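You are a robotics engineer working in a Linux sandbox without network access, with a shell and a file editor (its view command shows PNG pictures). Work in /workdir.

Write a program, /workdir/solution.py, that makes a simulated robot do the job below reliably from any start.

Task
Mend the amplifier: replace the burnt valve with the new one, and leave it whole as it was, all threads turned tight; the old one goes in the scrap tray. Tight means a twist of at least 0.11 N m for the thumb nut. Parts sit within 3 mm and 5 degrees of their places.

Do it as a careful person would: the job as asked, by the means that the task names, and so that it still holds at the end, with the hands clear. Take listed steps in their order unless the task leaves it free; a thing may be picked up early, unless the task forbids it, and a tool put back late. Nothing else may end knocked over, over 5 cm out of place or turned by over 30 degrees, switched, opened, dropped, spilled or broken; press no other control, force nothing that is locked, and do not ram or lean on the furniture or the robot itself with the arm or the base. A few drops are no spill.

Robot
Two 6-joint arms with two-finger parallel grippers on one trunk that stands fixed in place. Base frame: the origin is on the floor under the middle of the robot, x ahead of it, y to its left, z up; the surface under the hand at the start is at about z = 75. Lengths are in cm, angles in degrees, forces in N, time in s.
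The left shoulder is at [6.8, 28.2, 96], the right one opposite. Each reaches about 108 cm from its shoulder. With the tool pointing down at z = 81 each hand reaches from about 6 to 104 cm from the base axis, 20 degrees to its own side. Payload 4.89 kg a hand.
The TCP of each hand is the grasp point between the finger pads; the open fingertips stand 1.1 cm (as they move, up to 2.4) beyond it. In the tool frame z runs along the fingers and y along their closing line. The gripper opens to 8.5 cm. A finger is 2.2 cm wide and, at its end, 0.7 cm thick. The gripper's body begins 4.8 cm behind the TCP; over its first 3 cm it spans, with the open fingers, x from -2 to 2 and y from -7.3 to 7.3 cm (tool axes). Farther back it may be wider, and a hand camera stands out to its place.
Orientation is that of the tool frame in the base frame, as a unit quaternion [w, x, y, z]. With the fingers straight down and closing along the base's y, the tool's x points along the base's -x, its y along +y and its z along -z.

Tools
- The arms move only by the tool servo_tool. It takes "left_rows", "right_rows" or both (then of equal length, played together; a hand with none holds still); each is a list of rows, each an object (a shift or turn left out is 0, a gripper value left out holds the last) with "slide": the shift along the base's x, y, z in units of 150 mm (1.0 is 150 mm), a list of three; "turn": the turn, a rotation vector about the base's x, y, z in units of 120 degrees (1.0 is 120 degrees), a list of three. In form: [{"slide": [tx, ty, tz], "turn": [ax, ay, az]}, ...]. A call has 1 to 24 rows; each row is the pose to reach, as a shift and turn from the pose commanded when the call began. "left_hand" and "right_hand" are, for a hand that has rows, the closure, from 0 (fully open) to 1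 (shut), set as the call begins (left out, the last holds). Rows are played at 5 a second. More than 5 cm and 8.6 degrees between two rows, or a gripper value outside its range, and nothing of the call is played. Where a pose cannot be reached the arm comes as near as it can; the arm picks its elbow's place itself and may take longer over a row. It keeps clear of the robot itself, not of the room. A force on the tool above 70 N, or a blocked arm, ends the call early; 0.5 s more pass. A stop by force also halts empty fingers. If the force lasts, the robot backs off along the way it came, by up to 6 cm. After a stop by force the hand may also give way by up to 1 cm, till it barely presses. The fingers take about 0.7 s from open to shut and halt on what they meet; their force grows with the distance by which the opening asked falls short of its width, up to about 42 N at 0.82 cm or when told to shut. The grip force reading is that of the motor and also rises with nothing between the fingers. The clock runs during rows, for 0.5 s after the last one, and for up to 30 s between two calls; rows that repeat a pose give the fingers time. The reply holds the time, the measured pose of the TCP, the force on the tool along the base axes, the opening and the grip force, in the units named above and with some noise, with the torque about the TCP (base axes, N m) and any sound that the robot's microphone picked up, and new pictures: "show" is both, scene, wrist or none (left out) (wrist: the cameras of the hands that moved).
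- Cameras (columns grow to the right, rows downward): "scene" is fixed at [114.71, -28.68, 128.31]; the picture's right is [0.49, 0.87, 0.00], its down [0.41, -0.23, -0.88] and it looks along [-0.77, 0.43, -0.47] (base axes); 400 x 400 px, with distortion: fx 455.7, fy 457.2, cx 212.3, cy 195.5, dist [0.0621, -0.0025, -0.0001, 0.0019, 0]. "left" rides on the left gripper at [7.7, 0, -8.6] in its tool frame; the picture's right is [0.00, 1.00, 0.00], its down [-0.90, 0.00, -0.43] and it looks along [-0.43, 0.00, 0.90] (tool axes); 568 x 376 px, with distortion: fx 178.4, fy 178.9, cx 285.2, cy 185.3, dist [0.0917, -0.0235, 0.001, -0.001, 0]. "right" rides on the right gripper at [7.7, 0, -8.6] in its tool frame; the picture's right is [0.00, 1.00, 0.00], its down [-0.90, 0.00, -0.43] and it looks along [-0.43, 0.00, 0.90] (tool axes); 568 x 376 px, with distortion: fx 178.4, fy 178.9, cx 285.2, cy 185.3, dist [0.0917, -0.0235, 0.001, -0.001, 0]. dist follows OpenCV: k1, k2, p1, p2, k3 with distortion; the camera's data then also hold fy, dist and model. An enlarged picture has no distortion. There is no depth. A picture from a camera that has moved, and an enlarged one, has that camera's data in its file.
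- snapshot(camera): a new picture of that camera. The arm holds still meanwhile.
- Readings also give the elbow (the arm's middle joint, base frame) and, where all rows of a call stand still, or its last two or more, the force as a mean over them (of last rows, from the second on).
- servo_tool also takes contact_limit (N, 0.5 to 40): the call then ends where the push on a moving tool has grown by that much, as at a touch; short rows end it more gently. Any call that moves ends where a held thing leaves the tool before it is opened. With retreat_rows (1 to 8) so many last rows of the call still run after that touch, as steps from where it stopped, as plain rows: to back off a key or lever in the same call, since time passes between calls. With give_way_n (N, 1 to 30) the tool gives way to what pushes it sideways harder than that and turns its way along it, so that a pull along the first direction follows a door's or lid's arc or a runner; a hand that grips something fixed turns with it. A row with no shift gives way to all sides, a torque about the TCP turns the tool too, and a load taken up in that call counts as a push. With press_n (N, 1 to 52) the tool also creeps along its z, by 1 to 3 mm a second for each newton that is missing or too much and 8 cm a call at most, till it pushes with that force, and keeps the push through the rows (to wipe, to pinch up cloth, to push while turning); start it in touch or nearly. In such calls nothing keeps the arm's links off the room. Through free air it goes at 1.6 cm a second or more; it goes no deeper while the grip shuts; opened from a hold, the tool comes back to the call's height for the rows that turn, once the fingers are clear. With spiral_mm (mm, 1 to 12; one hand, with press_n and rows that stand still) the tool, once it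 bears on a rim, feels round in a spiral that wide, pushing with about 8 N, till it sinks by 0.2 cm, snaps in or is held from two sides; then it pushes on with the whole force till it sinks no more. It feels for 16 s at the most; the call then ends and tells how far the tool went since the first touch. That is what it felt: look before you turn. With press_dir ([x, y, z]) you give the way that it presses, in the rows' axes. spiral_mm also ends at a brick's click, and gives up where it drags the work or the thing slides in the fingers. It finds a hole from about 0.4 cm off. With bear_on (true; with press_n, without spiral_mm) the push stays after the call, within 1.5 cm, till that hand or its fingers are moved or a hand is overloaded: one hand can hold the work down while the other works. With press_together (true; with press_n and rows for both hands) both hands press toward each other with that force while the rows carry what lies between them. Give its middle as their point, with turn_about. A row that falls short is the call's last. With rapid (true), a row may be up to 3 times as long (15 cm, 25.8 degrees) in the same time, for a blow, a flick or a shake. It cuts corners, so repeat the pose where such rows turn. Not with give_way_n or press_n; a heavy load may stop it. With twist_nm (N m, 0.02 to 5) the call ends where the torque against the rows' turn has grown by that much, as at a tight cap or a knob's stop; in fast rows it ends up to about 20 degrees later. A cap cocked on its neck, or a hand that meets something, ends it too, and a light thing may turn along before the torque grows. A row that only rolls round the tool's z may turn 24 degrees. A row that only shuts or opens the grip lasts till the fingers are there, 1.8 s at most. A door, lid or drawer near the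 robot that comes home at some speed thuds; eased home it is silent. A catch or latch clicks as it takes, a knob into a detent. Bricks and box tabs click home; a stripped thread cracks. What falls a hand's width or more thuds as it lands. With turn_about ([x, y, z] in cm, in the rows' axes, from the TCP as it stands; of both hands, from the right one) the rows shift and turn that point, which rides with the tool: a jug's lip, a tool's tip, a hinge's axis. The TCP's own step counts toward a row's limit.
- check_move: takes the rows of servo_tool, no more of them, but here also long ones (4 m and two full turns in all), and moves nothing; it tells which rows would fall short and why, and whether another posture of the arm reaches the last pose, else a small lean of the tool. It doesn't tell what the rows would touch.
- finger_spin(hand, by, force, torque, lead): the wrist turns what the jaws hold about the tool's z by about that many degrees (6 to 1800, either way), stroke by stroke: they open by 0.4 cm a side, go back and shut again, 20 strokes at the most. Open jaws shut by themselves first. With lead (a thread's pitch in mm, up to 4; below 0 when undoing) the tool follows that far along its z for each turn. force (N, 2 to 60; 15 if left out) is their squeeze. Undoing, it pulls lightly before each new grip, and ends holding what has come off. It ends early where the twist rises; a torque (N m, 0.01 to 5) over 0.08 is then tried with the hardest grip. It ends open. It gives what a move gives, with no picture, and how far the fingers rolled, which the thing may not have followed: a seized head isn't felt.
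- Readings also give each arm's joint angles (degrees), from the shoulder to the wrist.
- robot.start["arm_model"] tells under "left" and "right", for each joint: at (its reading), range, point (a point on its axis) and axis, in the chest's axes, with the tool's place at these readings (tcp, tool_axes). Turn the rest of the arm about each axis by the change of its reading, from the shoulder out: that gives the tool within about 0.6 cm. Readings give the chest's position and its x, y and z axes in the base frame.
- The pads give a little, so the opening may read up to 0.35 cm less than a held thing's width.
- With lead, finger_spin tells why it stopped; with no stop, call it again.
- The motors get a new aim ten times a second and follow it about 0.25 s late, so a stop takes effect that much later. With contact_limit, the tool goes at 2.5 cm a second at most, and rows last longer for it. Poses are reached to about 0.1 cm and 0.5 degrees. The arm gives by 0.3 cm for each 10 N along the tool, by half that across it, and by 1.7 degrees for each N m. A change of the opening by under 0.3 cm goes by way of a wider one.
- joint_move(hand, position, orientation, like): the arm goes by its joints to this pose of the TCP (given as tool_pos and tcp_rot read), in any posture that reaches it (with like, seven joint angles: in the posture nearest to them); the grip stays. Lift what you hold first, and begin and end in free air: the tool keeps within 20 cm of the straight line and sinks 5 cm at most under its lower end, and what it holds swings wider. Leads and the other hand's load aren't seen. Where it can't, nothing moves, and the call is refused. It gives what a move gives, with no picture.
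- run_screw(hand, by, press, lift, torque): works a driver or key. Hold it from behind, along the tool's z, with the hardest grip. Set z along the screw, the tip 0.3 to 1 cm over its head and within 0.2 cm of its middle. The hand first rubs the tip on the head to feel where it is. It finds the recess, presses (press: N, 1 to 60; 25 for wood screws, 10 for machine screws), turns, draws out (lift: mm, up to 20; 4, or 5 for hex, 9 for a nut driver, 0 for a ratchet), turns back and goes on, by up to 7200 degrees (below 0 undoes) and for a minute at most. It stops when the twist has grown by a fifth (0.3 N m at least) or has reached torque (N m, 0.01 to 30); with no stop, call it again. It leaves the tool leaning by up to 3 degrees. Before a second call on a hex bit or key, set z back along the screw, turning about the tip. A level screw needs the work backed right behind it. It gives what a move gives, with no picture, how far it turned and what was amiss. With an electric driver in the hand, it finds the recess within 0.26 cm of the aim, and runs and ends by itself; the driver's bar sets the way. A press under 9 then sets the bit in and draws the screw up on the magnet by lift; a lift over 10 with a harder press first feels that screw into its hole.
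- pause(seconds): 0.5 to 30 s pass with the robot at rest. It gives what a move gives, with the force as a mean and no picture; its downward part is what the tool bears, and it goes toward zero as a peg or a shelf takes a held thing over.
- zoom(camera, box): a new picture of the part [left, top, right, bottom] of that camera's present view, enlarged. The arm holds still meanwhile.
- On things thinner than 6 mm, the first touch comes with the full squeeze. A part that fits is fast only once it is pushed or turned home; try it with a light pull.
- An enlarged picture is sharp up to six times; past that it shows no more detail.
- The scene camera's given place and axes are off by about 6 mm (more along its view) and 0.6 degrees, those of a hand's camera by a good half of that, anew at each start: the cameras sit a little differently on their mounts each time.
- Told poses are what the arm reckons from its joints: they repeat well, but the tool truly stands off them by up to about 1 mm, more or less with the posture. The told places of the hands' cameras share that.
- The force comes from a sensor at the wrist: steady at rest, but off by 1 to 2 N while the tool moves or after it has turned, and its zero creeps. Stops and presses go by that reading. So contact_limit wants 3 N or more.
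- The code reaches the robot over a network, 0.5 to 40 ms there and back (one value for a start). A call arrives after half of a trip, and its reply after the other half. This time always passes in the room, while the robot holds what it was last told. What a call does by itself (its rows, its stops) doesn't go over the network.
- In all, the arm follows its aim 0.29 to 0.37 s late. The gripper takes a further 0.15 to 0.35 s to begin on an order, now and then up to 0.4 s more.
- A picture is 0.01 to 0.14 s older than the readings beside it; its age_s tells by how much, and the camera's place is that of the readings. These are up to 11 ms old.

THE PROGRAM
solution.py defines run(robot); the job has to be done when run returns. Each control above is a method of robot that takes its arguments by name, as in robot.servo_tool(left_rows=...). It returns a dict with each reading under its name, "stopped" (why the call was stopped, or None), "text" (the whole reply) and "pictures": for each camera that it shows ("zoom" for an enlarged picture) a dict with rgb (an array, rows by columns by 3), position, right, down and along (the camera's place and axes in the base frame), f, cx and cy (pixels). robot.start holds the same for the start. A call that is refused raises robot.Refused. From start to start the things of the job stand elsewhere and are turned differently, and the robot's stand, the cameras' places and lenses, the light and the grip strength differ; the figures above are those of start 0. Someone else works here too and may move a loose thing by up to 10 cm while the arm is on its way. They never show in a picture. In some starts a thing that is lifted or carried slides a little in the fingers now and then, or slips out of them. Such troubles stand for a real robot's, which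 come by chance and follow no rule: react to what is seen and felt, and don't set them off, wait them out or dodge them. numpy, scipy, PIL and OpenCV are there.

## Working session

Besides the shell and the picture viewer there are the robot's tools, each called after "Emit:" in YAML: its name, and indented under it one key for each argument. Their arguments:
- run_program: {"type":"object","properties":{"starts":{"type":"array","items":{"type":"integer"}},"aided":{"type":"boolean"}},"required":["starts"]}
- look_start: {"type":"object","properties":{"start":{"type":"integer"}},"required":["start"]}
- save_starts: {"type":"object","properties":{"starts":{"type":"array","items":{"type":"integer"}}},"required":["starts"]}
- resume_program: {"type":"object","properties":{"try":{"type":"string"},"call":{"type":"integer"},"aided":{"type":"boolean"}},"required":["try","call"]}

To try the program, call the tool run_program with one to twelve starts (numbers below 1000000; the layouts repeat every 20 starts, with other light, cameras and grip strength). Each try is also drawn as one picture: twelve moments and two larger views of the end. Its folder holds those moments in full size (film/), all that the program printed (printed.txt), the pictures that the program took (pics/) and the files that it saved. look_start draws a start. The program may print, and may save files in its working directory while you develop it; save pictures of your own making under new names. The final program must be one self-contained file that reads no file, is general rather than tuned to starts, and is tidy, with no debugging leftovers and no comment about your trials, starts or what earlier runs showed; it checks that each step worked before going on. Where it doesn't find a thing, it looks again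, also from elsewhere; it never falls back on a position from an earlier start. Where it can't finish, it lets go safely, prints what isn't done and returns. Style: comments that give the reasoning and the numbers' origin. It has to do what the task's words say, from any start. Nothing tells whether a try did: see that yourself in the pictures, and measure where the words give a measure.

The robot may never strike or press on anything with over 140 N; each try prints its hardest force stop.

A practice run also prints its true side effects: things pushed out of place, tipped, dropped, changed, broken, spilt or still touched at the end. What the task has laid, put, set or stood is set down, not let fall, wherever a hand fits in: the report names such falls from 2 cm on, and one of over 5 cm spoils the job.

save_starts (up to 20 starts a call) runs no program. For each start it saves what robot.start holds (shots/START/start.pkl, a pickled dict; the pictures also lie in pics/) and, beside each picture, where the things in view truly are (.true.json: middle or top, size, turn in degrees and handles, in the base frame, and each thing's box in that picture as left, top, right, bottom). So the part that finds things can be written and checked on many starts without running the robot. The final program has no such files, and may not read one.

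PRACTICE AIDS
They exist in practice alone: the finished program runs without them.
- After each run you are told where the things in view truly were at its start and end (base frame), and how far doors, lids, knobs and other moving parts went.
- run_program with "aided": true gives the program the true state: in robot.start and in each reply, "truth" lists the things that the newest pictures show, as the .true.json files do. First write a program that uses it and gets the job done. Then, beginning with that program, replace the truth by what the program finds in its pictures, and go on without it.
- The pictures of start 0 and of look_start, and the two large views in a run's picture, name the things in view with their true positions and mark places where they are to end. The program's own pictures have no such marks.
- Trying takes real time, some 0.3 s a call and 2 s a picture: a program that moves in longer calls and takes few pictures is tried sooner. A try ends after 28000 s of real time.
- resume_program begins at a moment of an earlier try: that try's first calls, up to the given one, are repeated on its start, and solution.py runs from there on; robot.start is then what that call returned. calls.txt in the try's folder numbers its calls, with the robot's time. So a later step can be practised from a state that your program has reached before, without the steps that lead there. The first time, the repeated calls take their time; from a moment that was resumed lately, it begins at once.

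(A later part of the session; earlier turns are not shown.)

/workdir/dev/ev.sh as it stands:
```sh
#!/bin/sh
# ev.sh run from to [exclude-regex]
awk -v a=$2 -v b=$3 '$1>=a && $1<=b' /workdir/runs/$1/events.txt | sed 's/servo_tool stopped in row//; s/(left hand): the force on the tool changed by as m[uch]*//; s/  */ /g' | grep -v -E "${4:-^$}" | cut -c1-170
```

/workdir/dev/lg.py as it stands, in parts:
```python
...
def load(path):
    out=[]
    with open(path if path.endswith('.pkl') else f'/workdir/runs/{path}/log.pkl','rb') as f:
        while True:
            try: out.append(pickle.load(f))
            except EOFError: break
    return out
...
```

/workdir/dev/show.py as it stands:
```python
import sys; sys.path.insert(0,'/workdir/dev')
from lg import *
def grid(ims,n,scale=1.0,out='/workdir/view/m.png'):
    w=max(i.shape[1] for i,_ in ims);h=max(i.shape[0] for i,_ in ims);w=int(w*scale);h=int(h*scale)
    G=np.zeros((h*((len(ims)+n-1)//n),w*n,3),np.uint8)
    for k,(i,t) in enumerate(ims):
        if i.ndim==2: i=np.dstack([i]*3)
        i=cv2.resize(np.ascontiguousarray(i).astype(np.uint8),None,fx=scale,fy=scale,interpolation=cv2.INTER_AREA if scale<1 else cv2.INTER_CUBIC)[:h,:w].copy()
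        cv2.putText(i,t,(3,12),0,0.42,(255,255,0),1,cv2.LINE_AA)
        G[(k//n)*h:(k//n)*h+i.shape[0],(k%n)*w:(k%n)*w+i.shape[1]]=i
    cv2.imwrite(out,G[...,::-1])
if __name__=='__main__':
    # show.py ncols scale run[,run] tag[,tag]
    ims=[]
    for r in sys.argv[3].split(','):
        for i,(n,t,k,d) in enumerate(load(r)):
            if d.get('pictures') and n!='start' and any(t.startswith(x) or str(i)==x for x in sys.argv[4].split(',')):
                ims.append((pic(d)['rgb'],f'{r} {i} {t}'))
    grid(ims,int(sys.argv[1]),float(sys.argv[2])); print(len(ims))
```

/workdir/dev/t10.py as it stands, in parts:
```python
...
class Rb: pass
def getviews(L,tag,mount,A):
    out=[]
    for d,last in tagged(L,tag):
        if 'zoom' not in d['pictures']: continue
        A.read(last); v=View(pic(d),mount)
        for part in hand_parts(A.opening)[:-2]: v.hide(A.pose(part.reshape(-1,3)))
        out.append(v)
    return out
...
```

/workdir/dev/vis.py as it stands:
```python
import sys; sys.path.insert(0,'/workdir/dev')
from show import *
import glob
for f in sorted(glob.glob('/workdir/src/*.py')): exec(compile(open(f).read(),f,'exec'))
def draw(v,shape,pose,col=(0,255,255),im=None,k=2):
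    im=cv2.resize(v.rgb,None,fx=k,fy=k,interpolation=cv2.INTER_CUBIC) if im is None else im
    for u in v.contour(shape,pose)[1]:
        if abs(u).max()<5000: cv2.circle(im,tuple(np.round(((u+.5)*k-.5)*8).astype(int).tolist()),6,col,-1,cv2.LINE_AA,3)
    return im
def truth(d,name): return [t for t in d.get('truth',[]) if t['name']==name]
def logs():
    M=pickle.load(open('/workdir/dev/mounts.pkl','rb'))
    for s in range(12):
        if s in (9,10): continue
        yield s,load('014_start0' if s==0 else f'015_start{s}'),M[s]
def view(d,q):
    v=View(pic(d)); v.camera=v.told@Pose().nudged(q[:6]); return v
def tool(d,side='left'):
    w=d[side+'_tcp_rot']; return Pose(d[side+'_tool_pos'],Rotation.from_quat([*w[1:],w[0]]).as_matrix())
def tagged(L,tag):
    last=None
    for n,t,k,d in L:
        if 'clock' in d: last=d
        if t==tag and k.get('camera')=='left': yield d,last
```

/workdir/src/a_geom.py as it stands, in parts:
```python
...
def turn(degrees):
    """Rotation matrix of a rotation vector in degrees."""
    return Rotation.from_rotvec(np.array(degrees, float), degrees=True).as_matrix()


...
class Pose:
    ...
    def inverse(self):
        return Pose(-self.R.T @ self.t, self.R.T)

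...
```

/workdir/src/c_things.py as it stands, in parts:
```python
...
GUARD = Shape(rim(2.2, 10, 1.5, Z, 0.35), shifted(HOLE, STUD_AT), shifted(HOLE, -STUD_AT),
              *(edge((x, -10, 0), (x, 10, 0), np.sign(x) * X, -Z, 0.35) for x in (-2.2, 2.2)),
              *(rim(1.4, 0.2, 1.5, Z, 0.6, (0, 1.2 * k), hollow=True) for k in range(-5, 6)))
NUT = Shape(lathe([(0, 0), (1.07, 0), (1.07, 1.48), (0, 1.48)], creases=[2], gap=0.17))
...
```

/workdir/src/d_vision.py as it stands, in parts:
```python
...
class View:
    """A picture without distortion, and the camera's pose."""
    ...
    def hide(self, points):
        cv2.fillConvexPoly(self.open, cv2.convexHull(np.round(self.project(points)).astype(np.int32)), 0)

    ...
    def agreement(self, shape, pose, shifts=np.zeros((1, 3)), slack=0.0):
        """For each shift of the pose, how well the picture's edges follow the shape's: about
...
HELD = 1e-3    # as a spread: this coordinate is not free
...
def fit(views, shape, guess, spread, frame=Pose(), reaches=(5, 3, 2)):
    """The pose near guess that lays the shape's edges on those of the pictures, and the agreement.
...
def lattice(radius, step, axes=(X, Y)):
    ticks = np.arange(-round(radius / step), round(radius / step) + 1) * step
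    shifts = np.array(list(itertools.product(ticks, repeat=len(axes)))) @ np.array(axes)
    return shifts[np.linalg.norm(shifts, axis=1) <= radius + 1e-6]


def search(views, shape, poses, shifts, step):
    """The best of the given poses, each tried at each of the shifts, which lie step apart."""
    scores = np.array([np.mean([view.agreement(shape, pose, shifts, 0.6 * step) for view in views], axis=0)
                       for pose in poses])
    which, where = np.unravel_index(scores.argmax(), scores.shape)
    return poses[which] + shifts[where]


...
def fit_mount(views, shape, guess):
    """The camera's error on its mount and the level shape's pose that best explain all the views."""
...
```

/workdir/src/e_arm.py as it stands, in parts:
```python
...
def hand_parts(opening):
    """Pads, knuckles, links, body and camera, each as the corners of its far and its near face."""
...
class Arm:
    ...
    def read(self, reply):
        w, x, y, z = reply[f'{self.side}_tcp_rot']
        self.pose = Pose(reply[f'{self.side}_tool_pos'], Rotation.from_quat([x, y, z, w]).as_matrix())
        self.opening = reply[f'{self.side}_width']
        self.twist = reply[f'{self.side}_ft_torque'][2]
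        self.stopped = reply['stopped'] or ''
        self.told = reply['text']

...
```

```bash
cd /workdir && dev/ev.sh 017_start0 205 420 "^ *[0-9]+ [0-9.]+ (best|= \[)" | head -150
```

```text
 205 795.5 fit [60.95 13.00 86.54 y-0.1 t0.0] 0.78
 207 798.5 glance guard
 208 798.5 fit [60.98 12.95 86.54 y-0.1 t0.0] 0.71
 212 803.4 check_hold 
 213 803.4 fit [-0.01 -0.06 2.47 y90.3 t179.4] 0.82
 213 803.4 fit [-0.00 -0.05 2.47 y90.3 t179.3] 0.82
 213 803.4 = held [-0.01 -0.06 2.47 y90.3 t179.4] slant -0.4 ERR guard [-0.04 -0.05 0.09] tilt 0.2/1
 213 803.4 park guard
 213 803.4 set_down [56.08 63.00 77.50 y90.1 t179.4]
 218 820.9 ! 12 [] pos [56.13, 63.04, 77.51] F [-0.2, -0.3, 0.1] T 0.03 w 4.39
 220 824.3 take can
 223 833.4 glance can
 224 833.4 fit [61.01 12.98 79.24 y-0.1 t0.0] 0.72
 226 837.0 glance can
 227 837.0 fit [61.02 12.94 79.24 y-0.1 t0.0] 0.65
 230 842.9 ! servo_tool ['heard: pop'] pos [61.02, 12.95, 93.2] F [0.3, 0.0, -0.8] T -0.02 w 2.92
 231 844.2 check_hold 
 232 844.2 fit [-0.02 -0.00 7.03 y105.1 t179.7] 0.82
 232 844.2 fit [0.00 -0.00 7.02 y105.1 t179.7] 0.82
 232 844.2 = held [-0.02 -0.00 7.03 y105.1 t179.7] slant -0.1 ERR can [ 0.05 -0.06 0.05] tilt 0.1/0
 232 844.2 park can
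 232 844.2 set_down [53.01 12.98 82.07 y165.0 t179.9]
 237 858.1 ! 11 [] pos [52.99, 13.01, 82.06] F [-0.3, 0.1, 0.8] T 0.0 w 2.92
 239 861.2 discard burnt valve
 239 861.2 take burnt valve
 242 867.5 glance burnt valve
 243 867.5 fit [61.05 12.93 79.34 y-0.1 t0.0] 0.69
 245 870.8 glance burnt valve
 246 870.8 fit [61.04 12.92 79.34 y-0.1 t0.0] 0.68
 249 875.8 ! servo_tool ['heard: pop'] pos [61.04, 12.94, 90.03] F [-0.1, 0.2, -0.5] T -0.02 w 2.04
 250 877.2 check_hold 
 251 877.2 fit [-0.02 0.03 5.38 y104.8 t179.8] 0.85
 251 877.2 fit [0.03 0.03 5.28 y104.8 t179.7] 0.87
 251 877.2 = held [-0.02 0.03 5.38 y104.8 t179.8] slant -0.1 ERR burnt valve [ 0.03 -0.1 0.08] tilt 0.0/0
 251 877.2 inspect scrap tray [65.04 -7.05 74.98 y-90.2 t0.0]
 260 888.8 fit [65.07 -7.03 75.01 y-90.0 t1.1] 0.83
 260 888.8 fit [65.03 -7.04 75.01 y-90.1 t0.0] 0.83
 260 888.8 = True [65.03 -7.04 75.01 y-90.1 t0.0] ERR scrap tray [ 0.03 -0.04 0.01] tilt 0.0/0
 264 903.9 glance scrap tray
 265 903.9 fit [65.00 -6.99 75.01 y-90.0 t0.0] 0.74
 265 903.9 set_down [62.73 -6.97 79.23 y-0.0 t123.0]
 270 918.7 ! 16 [] pos [62.71, -7.0, 78.82] F [0.6, 0.0, 0.6] T -0.01 w 2.04
 272 922.0 find burnt valve
 280 932.4 scan 2.7s [67.64 -7.00 76.45 y180.0 t90.0] [75.80 -8.08 76.08 y48.0 t90.0] [65.31 3.50 80.23 y0.0 t90.0] [61.08 3.80 84.52 y180.0 t180.0]
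 280 932.4 inspect burnt valve [67.64 -7.00 76.45 y180.0 t90.0]
 288 943.8 fit [67.57 -6.93 76.39 y-101.8 t88.5] 0.67
 288 943.8 = True [67.57 -6.93 76.39 y-101.8 t88.5] ERR burnt valve [ 0.02 -0.01 -0.03] tilt 88.5/90
 288 943.8 take new valve
 291 954.9 glance new valve
 292 954.9 fit [58.82 28.45 75.03 y-1.6 t0.0] 0.85
 294 958.3 glance new valve
 295 958.3 fit [58.82 28.42 75.03 y-1.6 t0.0] 0.77
 299 965.3 check_hold 
 300 965.3 fit [-0.01 0.02 5.29 y166.9 t179.7] 0.83
 300 965.3 fit [0.05 0.02 5.17 y166.9 t179.7] 0.83
 300 965.3 = held [-0.01 0.02 5.29 y166.9 t179.7] slant -0.1 ERR new valve [ 0.11 -0.06 0.08] tilt 0.0/0
 300 965.3 seat new valve 0.50 18 
 300 965.3 sight [0. 0. 0.] 4.80 [61.04 13.01 84.63 y106.8 t179.7]
 302 968.5 fit [61.05 13.03 75.04 y-0.1 t0.0] 0.88
 303 970.0 check_hold 
 304 970.0 fit [-0.01 0.01 5.36 y166.9 t179.7] 0.62
 304 970.0 fit [0.05 0.01 5.22 y166.9 t179.7] 0.65
 304 970.0 = held [-0.01 0.01 5.36 y166.9 t179.7] slant -0.1 ERR new valve [ 0.01 -0.13 -0.01] tilt 0.2/0
 307 980.7 ! 19 ['heard: snap'] pos [61.07, 13.04, 84.67] F [0.1, -0.2, 0.3] T 0.01 w 2.07
 308 982.1 confirm new valve
 309 983.8 inspect new valve [61.05 13.03 79.34 y-0.1 t0.0]
 318 993.4 fit [61.04 12.99 79.42 y-0.4 t1.3] 0.63
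 318 993.4 fit [61.06 13.03 79.44 y-0.9 t0.0] 0.57
 318 993.4 = True [61.06 13.03 79.44 y-0.9 t0.0] ERR new valve [0.06 0.03 0.09] tilt 0.0/1
 318 993.4 take can
 321 1002.1 glance can
 322 1002.1 fit [53.00 13.00 75.04 y59.9 t0.2] 0.84
 324 1005.5 glance can
 325 1005.5 fit [53.01 12.99 75.04 y59.9 t0.2] 0.85
 329 1013.1 check_hold 
 330 1013.1 fit [0.01 -0.00 6.91 y105.1 t179.7] 0.85
 330 1013.1 fit [0.03 -0.00 6.92 y105.1 t179.6] 0.85
 330 1013.1 = held [0.01 -0.00 6.91 y105.1 t179.7] slant -0.1 ERR can [0.03 0.01 0.04] tilt 0.2/0
 330 1013.1 seat can 0.80 8 
 330 1013.1 sight [0. 0. 0.] 7 [61.03 13.03 86.15 y90.0 t179.7]
 333 1016.8 fit [61.05 13.02 75.04 y-0.1 t0.0] 0.70
 334 1018.1 check_hold 
 335 1018.1 fit [0.01 0.01 7.01 y105.1 t179.7] 0.84
 335 1018.1 fit [0.11 0.00 6.95 y105.1 t179.5] 0.88
 335 1018.1 = held [0.01 0.01 7.01 y105.1 t179.7] slant -0.1 ERR can [ 0.01 -0.13 0.05] tilt 0.2/0
 338 1026.9 ! 11 [] pos [60.98, 13.04, 87.0] F [0.4, 0.1, 0.3] T -0.02 w 2.92
 342 1032.1 ! 10 [] pos [61.21, 13.04, 87.0] F [0.3, -0.5, 0.6] T 0.01 w 2.92
 346 1037.4 ! 10 [] pos [61.16, 13.15, 86.99] F [0.2, 0.0, 1.1] T 0.02 w 2.92
 350 1042.7 ! 11 [] pos [60.97, 13.15, 87.0] F [-0.2, 0.3, 0.9] T 0.01 w 2.92
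 354 1048.0 ! 10 [] pos [60.83, 12.98, 86.98] F [0.6, -0.1, 0.5] T 0.0 w 2.92
 358 1054.6 ! 17 ['heard: snap'] pos [60.97, 12.94, 86.19] F [0.6, -0.3, 1.3] T -0.01 w 2.92
 359 1056.0 confirm can
 360 1057.5 inspect can [61.05 13.02 79.24 y-0.1 t0.0]
 369 1066.9 fit [61.03 13.00 79.25 y0.0 t0.2] 0.78
 369 1066.9 fit [61.01 13.00 79.25 y-0.2 t0.0] 0.78
 369 1066.9 = True [61.01 13.00 79.25 y-0.2 t0.0] ERR can [0.01 0. 0.06] tilt 0.0/0
 369 1066.9 take guard
 373 1081.4 glance guard
 374 1081.4 fit [56.20 63.05 75.04 y0.2 t0.0] 0.97
 376 1084.3 glance guard
 377 1084.3 fit [56.21 63.07 75.04 y0.2 t0.0] 0.96
 381 1090.5 check_hold 
 382 1090.5 fit [0.01 -0.06 2.55 y-90.1 t179.8] 0.81
 382 1090.5 fit [0.11 -0.06 2.47 y-90.1 t179.7] 0.89
 382 1090.5 = held [0.01 -0.06 2.55 y-90.1 t179.8] slant -0.2 ERR guard [ 0.09 0.11 -0.06] tilt 0.0/0
 382 1090.5 seat guard 1.20 4 
 382 1090.5 sight [0. 8.5 0. ] 13.50 [60.99 13.02 89.09 y-90.2 t179.8]
 384 1094.9 fit [60.59 21.62 75.04 y-0.1 t0.0] 0.55
 384 1094.9 sight [-0. -8.5 -0. ] 13.50 [60.99 13.02 89.09 y-90.2 t179.8]
 386 1097.2 fit [61.10 4.52 75.04 y-0.1 t0.0] 0.67
 387 1098.7 check_hold 
 388 1098.7 fit [0.01 -0.06 2.53 y-90.1 t179.8] 0.72
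 388 1098.7 fit [0.13 -0.05 2.43 y-90.1 t179.8] 0.83
 388 1098.7 = held [0.13 -0.05 2.43 y-90.1 t179.8] slant -0.2 ERR guard [0.05 0.02 0.03] tilt 0.1/0
 391 1104.4 ! 8 [] pos [60.8, 13.19, 90.12] F [0.2, 0.1, 0.5] T 0.01 w 4.39
 395 1109.0 ! 7 [] pos [61.01, 13.17, 90.21] F [0.0, -0.5, 0.0] T 0.02 w 4.39
 399 1113.6 ! 7 [] pos [60.88, 13.31, 90.2] F [-0.6, 0.0, 1.7] T 0.06 w 4.39
 403 1118.5 ! 8 [] pos [60.74, 13.22, 90.13] F [0.1, -0.7, 0.2] T 0.02 w 4.39
 407 1123.3 ! 8 [] pos [60.67, 13.24, 90.15] F [0.4, -0.1, -0.1] T -0.02 w 4.39
 411 1128.2 ! 8 [] pos [60.71, 13.02, 90.15] F [0.1, 0.1, 0.6] T -0.01 w 4.39
 415 1132.9 ! 8 [] pos [60.86, 13.06, 90.15] F [-0.1, 0.2, 0.9] T -0.01 w 4.39
 419 1137.6 ! 7 [] pos [61.1, 13.17, 90.19] F [0.3, 0.3, -0.2] T -0.04 w 4.39
```

```bash
cd /workdir && grep -A3 "check_hold" runs/017_start0/events.txt | grep -E "fit|held" | cut -c1-130 | awk 'NR%3!=0' | paste - - | sed 's/  */ /g' | head -24; python - <<'E'
import json,glob
for s in range(20):
    seen={}
    for f in glob.glob(f'/workdir/shots/{s}/pics/*.true.json'):
        d=json.load(open(f))
        for t in (d if isinstance(d,list) else d.get('things',d)):
            seen[t['name']]=t
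    g=lambda n:(seen[n].get('centre') or seen[n].get('top')) if n in seen else None
    print(s,g('valve guard'),g('new valve'),g('valve holder'),g('scrap tray') or g('scrap'))
E
```

```text
 77 325.3 fit [0.10 -0.06 2.82 y-40.3 t179.4] 0.70	 77 325.3 fit [0.39 -0.04 1.54 y-47.4 t140.6] 0.84
 83 339.0 fit [0.39 -0.05 1.50 y-47.4 t140.6] 0.83	 83 339.0 fit [0.50 -0.05 1.62 y-45.1 t147.1] 0.79
 89 351.4 fit [0.39 -0.05 1.49 y-47.4 t140.6] 0.76	 89 351.4 fit [0.46 -0.05 1.65 y-45.1 t147.1] 0.78
 95 364.0 fit [0.39 -0.06 1.48 y-47.4 t140.6] 0.72	 95 364.0 fit [0.34 -0.06 1.54 y-47.4 t140.7] 0.72
 101 377.1 fit [0.39 -0.08 1.49 y-47.4 t140.6] 0.59	 101 377.1 fit [0.35 -0.06 1.78 y-45.2 t146.9] 0.67
 107 389.5 fit [0.39 -0.06 1.50 y-47.4 t140.6] 0.38	 107 389.5 fit [0.25 -0.05 1.89 y-45.2 t146.9] 0.74
 125 423.3 fit [0.01 -0.01 2.68 y-160.4 t179.0] 0.67	 125 423.3 fit [0.00 -0.01 2.71 y-160.4 t178.9] 0.72
 144 642.7 fit [0.07 0.00 2.49 y-49.8 t179.3] 0.46	 144 642.7 fit [0.40 -0.03 1.38 y-55.0 t146.0] 0.75
 151 660.3 fit [0.40 0.04 1.43 y-55.0 t146.0] 0.76	 151 660.3 fit [0.37 0.04 1.24 y-57.2 t139.8] 0.81
 158 678.5 fit [0.40 0.00 1.45 y-55.0 t146.0] 0.67	 158 678.5 fit [0.36 -0.00 1.25 y-57.3 t139.5] 0.65
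 165 696.9 fit [0.40 -0.05 1.42 y-55.0 t146.0] 0.69	 165 696.9 fit [0.35 -0.04 1.25 y-57.2 t139.7] 0.77
 173 718.5 fit [0.40 -0.02 1.43 y-55.0 t146.0] 0.81	 173 718.5 fit [0.33 -0.02 1.29 y-57.1 t140.0] 0.83
 181 740.5 fit [0.40 -0.04 1.41 y-55.0 t146.0] 0.77	 181 740.5 fit [0.33 -0.03 1.27 y-57.2 t139.9] 0.78
 187 753.3 fit [0.40 -0.05 1.44 y-55.0 t146.0] 0.70	 187 753.3 fit [0.20 -0.05 2.05 y-51.8 t158.7] 0.71
 194 768.3 fit [0.40 -0.06 1.43 y-55.0 t146.0] 0.64	 194 768.3 fit [-0.14 -0.06 2.69 y-50.1 t171.0] 0.84
 213 803.4 fit [-0.01 -0.06 2.47 y90.3 t179.4] 0.82	 213 803.4 fit [-0.00 -0.05 2.47 y90.3 t179.3] 0.82
 232 844.2 fit [-0.02 -0.00 7.03 y105.1 t179.7] 0.82	 232 844.2 fit [0.00 -0.00 7.02 y105.1 t179.7] 0.82
 251 877.2 fit [-0.02 0.03 5.38 y104.8 t179.8] 0.85	 251 877.2 fit [0.03 0.03 5.28 y104.8 t179.7] 0.87
 300 965.3 fit [-0.01 0.02 5.29 y166.9 t179.7] 0.83	 300 965.3 fit [0.05 0.02 5.17 y166.9 t179.7] 0.83
 304 970.0 fit [-0.01 0.01 5.36 y166.9 t179.7] 0.62	 304 970.0 fit [0.05 0.01 5.22 y166.9 t179.7] 0.65
 330 1013.1 fit [0.01 -0.00 6.91 y105.1 t179.7] 0.85	 330 1013.1 fit [0.03 -0.00 6.92 y105.1 t179.6] 0.85
 335 1018.1 fit [0.01 0.01 7.01 y105.1 t179.7] 0.84	 335 1018.1 fit [0.11 0.00 6.95 y105.1 t179.5] 0.88
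 382 1090.5 fit [0.01 -0.06 2.55 y-90.1 t179.8] 0.81	 382 1090.5 fit [0.11 -0.06 2.47 y-90.1 t179.7] 0.89
 388 1098.7 fit [0.01 -0.06 2.53 y-90.1 t179.8] 0.72	 388 1098.7 fit [0.13 -0.05 2.43 y-90.1 t179.8] 0.83
0 [61.0, 13.0, 87.2] [58.7, 28.5, 77.8] [65.0, 30.0, 76.2] [65.0, -7.0, 76.4]
1 [66.0, 8.0, 87.2] [64.0, 32.0, 77.8] [70.0, 25.0, 76.2] [70.0, -12.0, 75.4]
2 [76.0, 8.0, 87.2] [69.0, 26.0, 77.8] [80.0, 25.0, 76.2] [80.0, -12.0, 76.4]
3 [71.0, 18.0, 87.2] [65.7, 35.2, 77.8] [75.0, 35.0, 76.2] [75.0, -2.0, 75.4]
4 [61.0, 13.0, 87.2] [61.5, 40.4, 77.8] [65.0, 30.0, 76.2] [61.0, -4.2, 76.4]
5 [66.0, 13.0, 87.2] [59.6, 0.6, 77.8] None [70.0, -7.0, 76.4]
6 [76.0, 18.0, 87.2] [84.8, 34.7, 77.8] [80.0, 35.0, 76.2] [74.9, -0.4, 76.4]
7 [66.0, -2.0, 87.2] [58.4, -7.2, 77.8] [70.0, 15.0, 76.2] [70.0, -22.0, 76.4]
8 [61.0, 3.0, 87.2] [58.4, 19.2, 77.8] [65.0, 20.0, 76.2] [65.0, -17.0, 76.4]
9 [66.0, -2.0, 87.2] [58.1, 8.3, 77.8] [70.0, 15.0, 76.2] [65.9, -19.4, 76.4]
10 [71.0, 13.0, 87.2] [72.2, 36.6, 77.8] None [69.2, -4.3, 76.4]
11 [76.0, 13.0, 87.2] [66.9, 21.3, 77.8] [80.0, 30.0, 76.2] [75.2, -5.0, 76.4]
12 [61.0, 3.0, 87.2] [74.4, 10.7, 77.8] [65.0, 20.0, 76.2] [65.0, -17.0, 76.4]
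13 [66.0, 13.0, 87.2] [80.0, 21.1, 77.8] None [70.0, -7.0, 76.4]
14 [66.0, 13.0, 87.2] [75.9, 32.8, 77.8] [70.0, 30.0, 76.2] [66.9, -5.3, 76.4]
15 [81.0, 3.0, 87.2] [73.0, 16.4, 77.8] [85.0, 20.0, 76.2] [85.0, -17.0, 75.4]
16 [76.0, 3.0, 87.2] [68.5, 16.2, 77.8] [80.0, 20.0, 76.2] [80.0, -17.0, 76.4]
17 [61.0, 8.0, 87.2] [52.5, 0.7, 77.8] [65.0, 25.0, 76.2] [65.0, -12.0, 76.4]
18 [71.0, 3.0, 87.2] [69.2, 16.4, 77.8] [75.0, 20.0, 76.2] [75.0, -17.0, 75.4]
19 [61.0, 13.0, 87.2] [58.0, 28.6, 77.8] [65.0, 30.0, 76.2] [65.0, -7.0, 76.4]
```

```bash
cd /workdir && cat dev/t10.py | head -20; cat > dev/t14.py <<'E'
from vis import *
from t10 import getviews,Rb
np.set_printoptions(suppress=True,linewidth=200,precision=2)
L=load('017_start0'); r=Rb(); r.start=L[0][3]; r.start['pictures']={c:pic(r.start,c) for c in ('left','right')}; A=Arm(r,'left')
m,g,a=fit_mount(getviews(L,'calibrate',None,A),GUARD,Pose([61,13,86.5]))
ims=[]
last=None
for i,(n,t,k,d) in enumerate(L):
    if 'clock' in d and 'left_tool_pos' in d: last=d
    if n=='zoom' and 'check_hold' in t and i in (77,83,125,144,151,194):
        A.read(last); v=View(pic(d),m); hand=v.told@A.camera.inverse()
        for part in hand_parts(A.opening)[:-2]: v.hide(hand(part.reshape(-1,3)))
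        was=hand@Pose((0,0,2.6),turn(180*Y))
        zs=np.arange(-1.2,1.2,0.06)
        sc=v.agreement(NUT,was,np.outer(zs,hand.R[:,2]),0.03)
        p=search([v],NUT,[was],lattice(1.2,0.03,[hand.R[:,2]]),0.05)
        q,ag=fit([v],NUT,hand.inverse()@p,(HELD/10,0.05,0.3,HELD,HELD,HELD),hand)
        q2,ag2=fit([v],NUT,hand.inverse()@p,(0.15,0.05,0.3,HELD,HELD,HELD),hand)
        print(i,np.round(hand.t-A.pose.t,2),q.t,round(ag,2),q2.t,round(ag2,2)); print(np.round(sc,1))
        im=draw(v,NUT,hand@q); im[cv2.resize(v.open,None,fx=2,fy=2)==0]//=2
        ims.append((im[50:700,240:900],str(i)))
grid(ims,3,0.7)
E
cd dev && python t14.py
```

```text
from vis import *
import time
class Rb: pass
def getviews(L,tag,mount,A):
    out=[]
    for d,last in tagged(L,tag):
        if 'zoom' not in d['pictures']: continue
        A.read(last); v=View(pic(d),mount)
        for part in hand_parts(A.opening)[:-2]: v.hide(A.pose(part.reshape(-1,3)))
        out.append(v)
    return out
if __name__=='__main__':
  ims=[]
  for run in sys.argv[1:]:
    L=load(run); r=Rb(); r.start=pickle.load(open('/workdir/shots/0/start.pkl','rb')); W=Workplace(r); A=W.arms[0]
    T={t['name']:np.array(t.get('centre',t.get('top'))) for n,_,k,d in L for t in d.get('truth',[])}
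    c=T['valve guard']; t0=time.time()
    V=getviews(L,'first',None,A)
    ps=scan(V,W.guard,lattice(28,.5)+[68,10,86.5],[turn(y*Z) for y in range(-90,90,5)],.5)
    print('guard',[(np.round(p.t-c,1)[:2].tolist(),round(p.yaw)) for p in ps],round(time.time()-t0,1))
77 [ 0.07 -0.02  0.03] [-0.   -0.02  2.94] 0.8 [-0.09 -0.01  3.07] 0.82
[0.3 0.3 0.2 0.2 0.2 0.3 0.3 0.2 0.2 0.2 0.2 0.2 0.2 0.2 0.2 0.3 0.3 0.3 0.3 0.3 0.3 0.4 0.4 0.5 0.6 0.8 0.8 0.6 0.4 0.2 0.2 0.2 0.1 0.1 0.1 0.1 0.1 0.1 0.1 0.1]
83 [0.03 0.02 0.05] [-0.   -0.02  2.97] 0.79 [-0.05 -0.02  3.04] 0.76
[0.1 0.2 0.2 0.2 0.1 0.1 0.  0.1 0.1 0.1 0.1 0.1 0.1 0.1 0.1 0.2 0.2 0.2 0.2 0.2 0.2 0.3 0.3 0.4 0.5 0.7 0.8 0.8 0.5 0.3 0.3 0.2 0.2 0.2 0.2 0.2 0.2 0.2 0.1 0.1]
125 [-0.02  0.01  0.04] [-0.   -0.02  2.72] 0.72 [-0.06 -0.01  2.79] 0.66
[0.1 0.2 0.2 0.1 0.2 0.2 0.2 0.1 0.1 0.1 0.1 0.1 0.1 0.2 0.2 0.2 0.2 0.3 0.3 0.4 0.5 0.7 0.8 0.7 0.4 0.3 0.4 0.4 0.3 0.3 0.3 0.2 0.2 0.2 0.2 0.2 0.2 0.2 0.2 0.2]
144 [0.03 0.01 0.03] [ 0.   -0.02  2.55] 0.69 [-0.1  -0.01  2.73] 0.8
[0.2 0.1 0.1 0.1 0.1 0.1 0.2 0.2 0.2 0.2 0.2 0.2 0.2 0.2 0.3 0.3 0.3 0.4 0.6 0.8 0.7 0.7 0.4 0.3 0.3 0.3 0.2 0.2 0.2 0.1 0.1 0.1 0.1 0.1 0.1 0.1 0.1 0.1 0.1 0.2]
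151 [ 0.06 -0.    0.07] [-0.   -0.02  2.61] 0.79 [-0.09 -0.02  2.72] 0.84
[ 0.   0.   0.   0.   0.   0.   0.  -0.   0.   0.   0.   0.   0.1  0.1  0.1  0.2  0.2  0.3  0.5  0.8  0.8  0.8  0.6  0.3  0.2  0.2  0.2  0.2  0.2  0.2  0.2  0.2  0.1  0.2  0.2  0.1  0.2  0.2  0.2
  0.1]
194 [0.02 0.04 0.06] [-0.    0.01  2.64] 0.44 [-0.2  -0.02  2.88] 0.6
[0.2 0.3 0.2 0.2 0.2 0.2 0.2 0.2 0.2 0.1 0.1 0.2 0.3 0.3 0.3 0.3 0.3 0.4 0.4 0.5 0.5 0.5 0.4 0.3 0.3 0.4 0.4 0.3 0.3 0.3 0.3 0.3 0.3 0.3 0.3 0.3 0.3 0.3 0.3 0.3]
```

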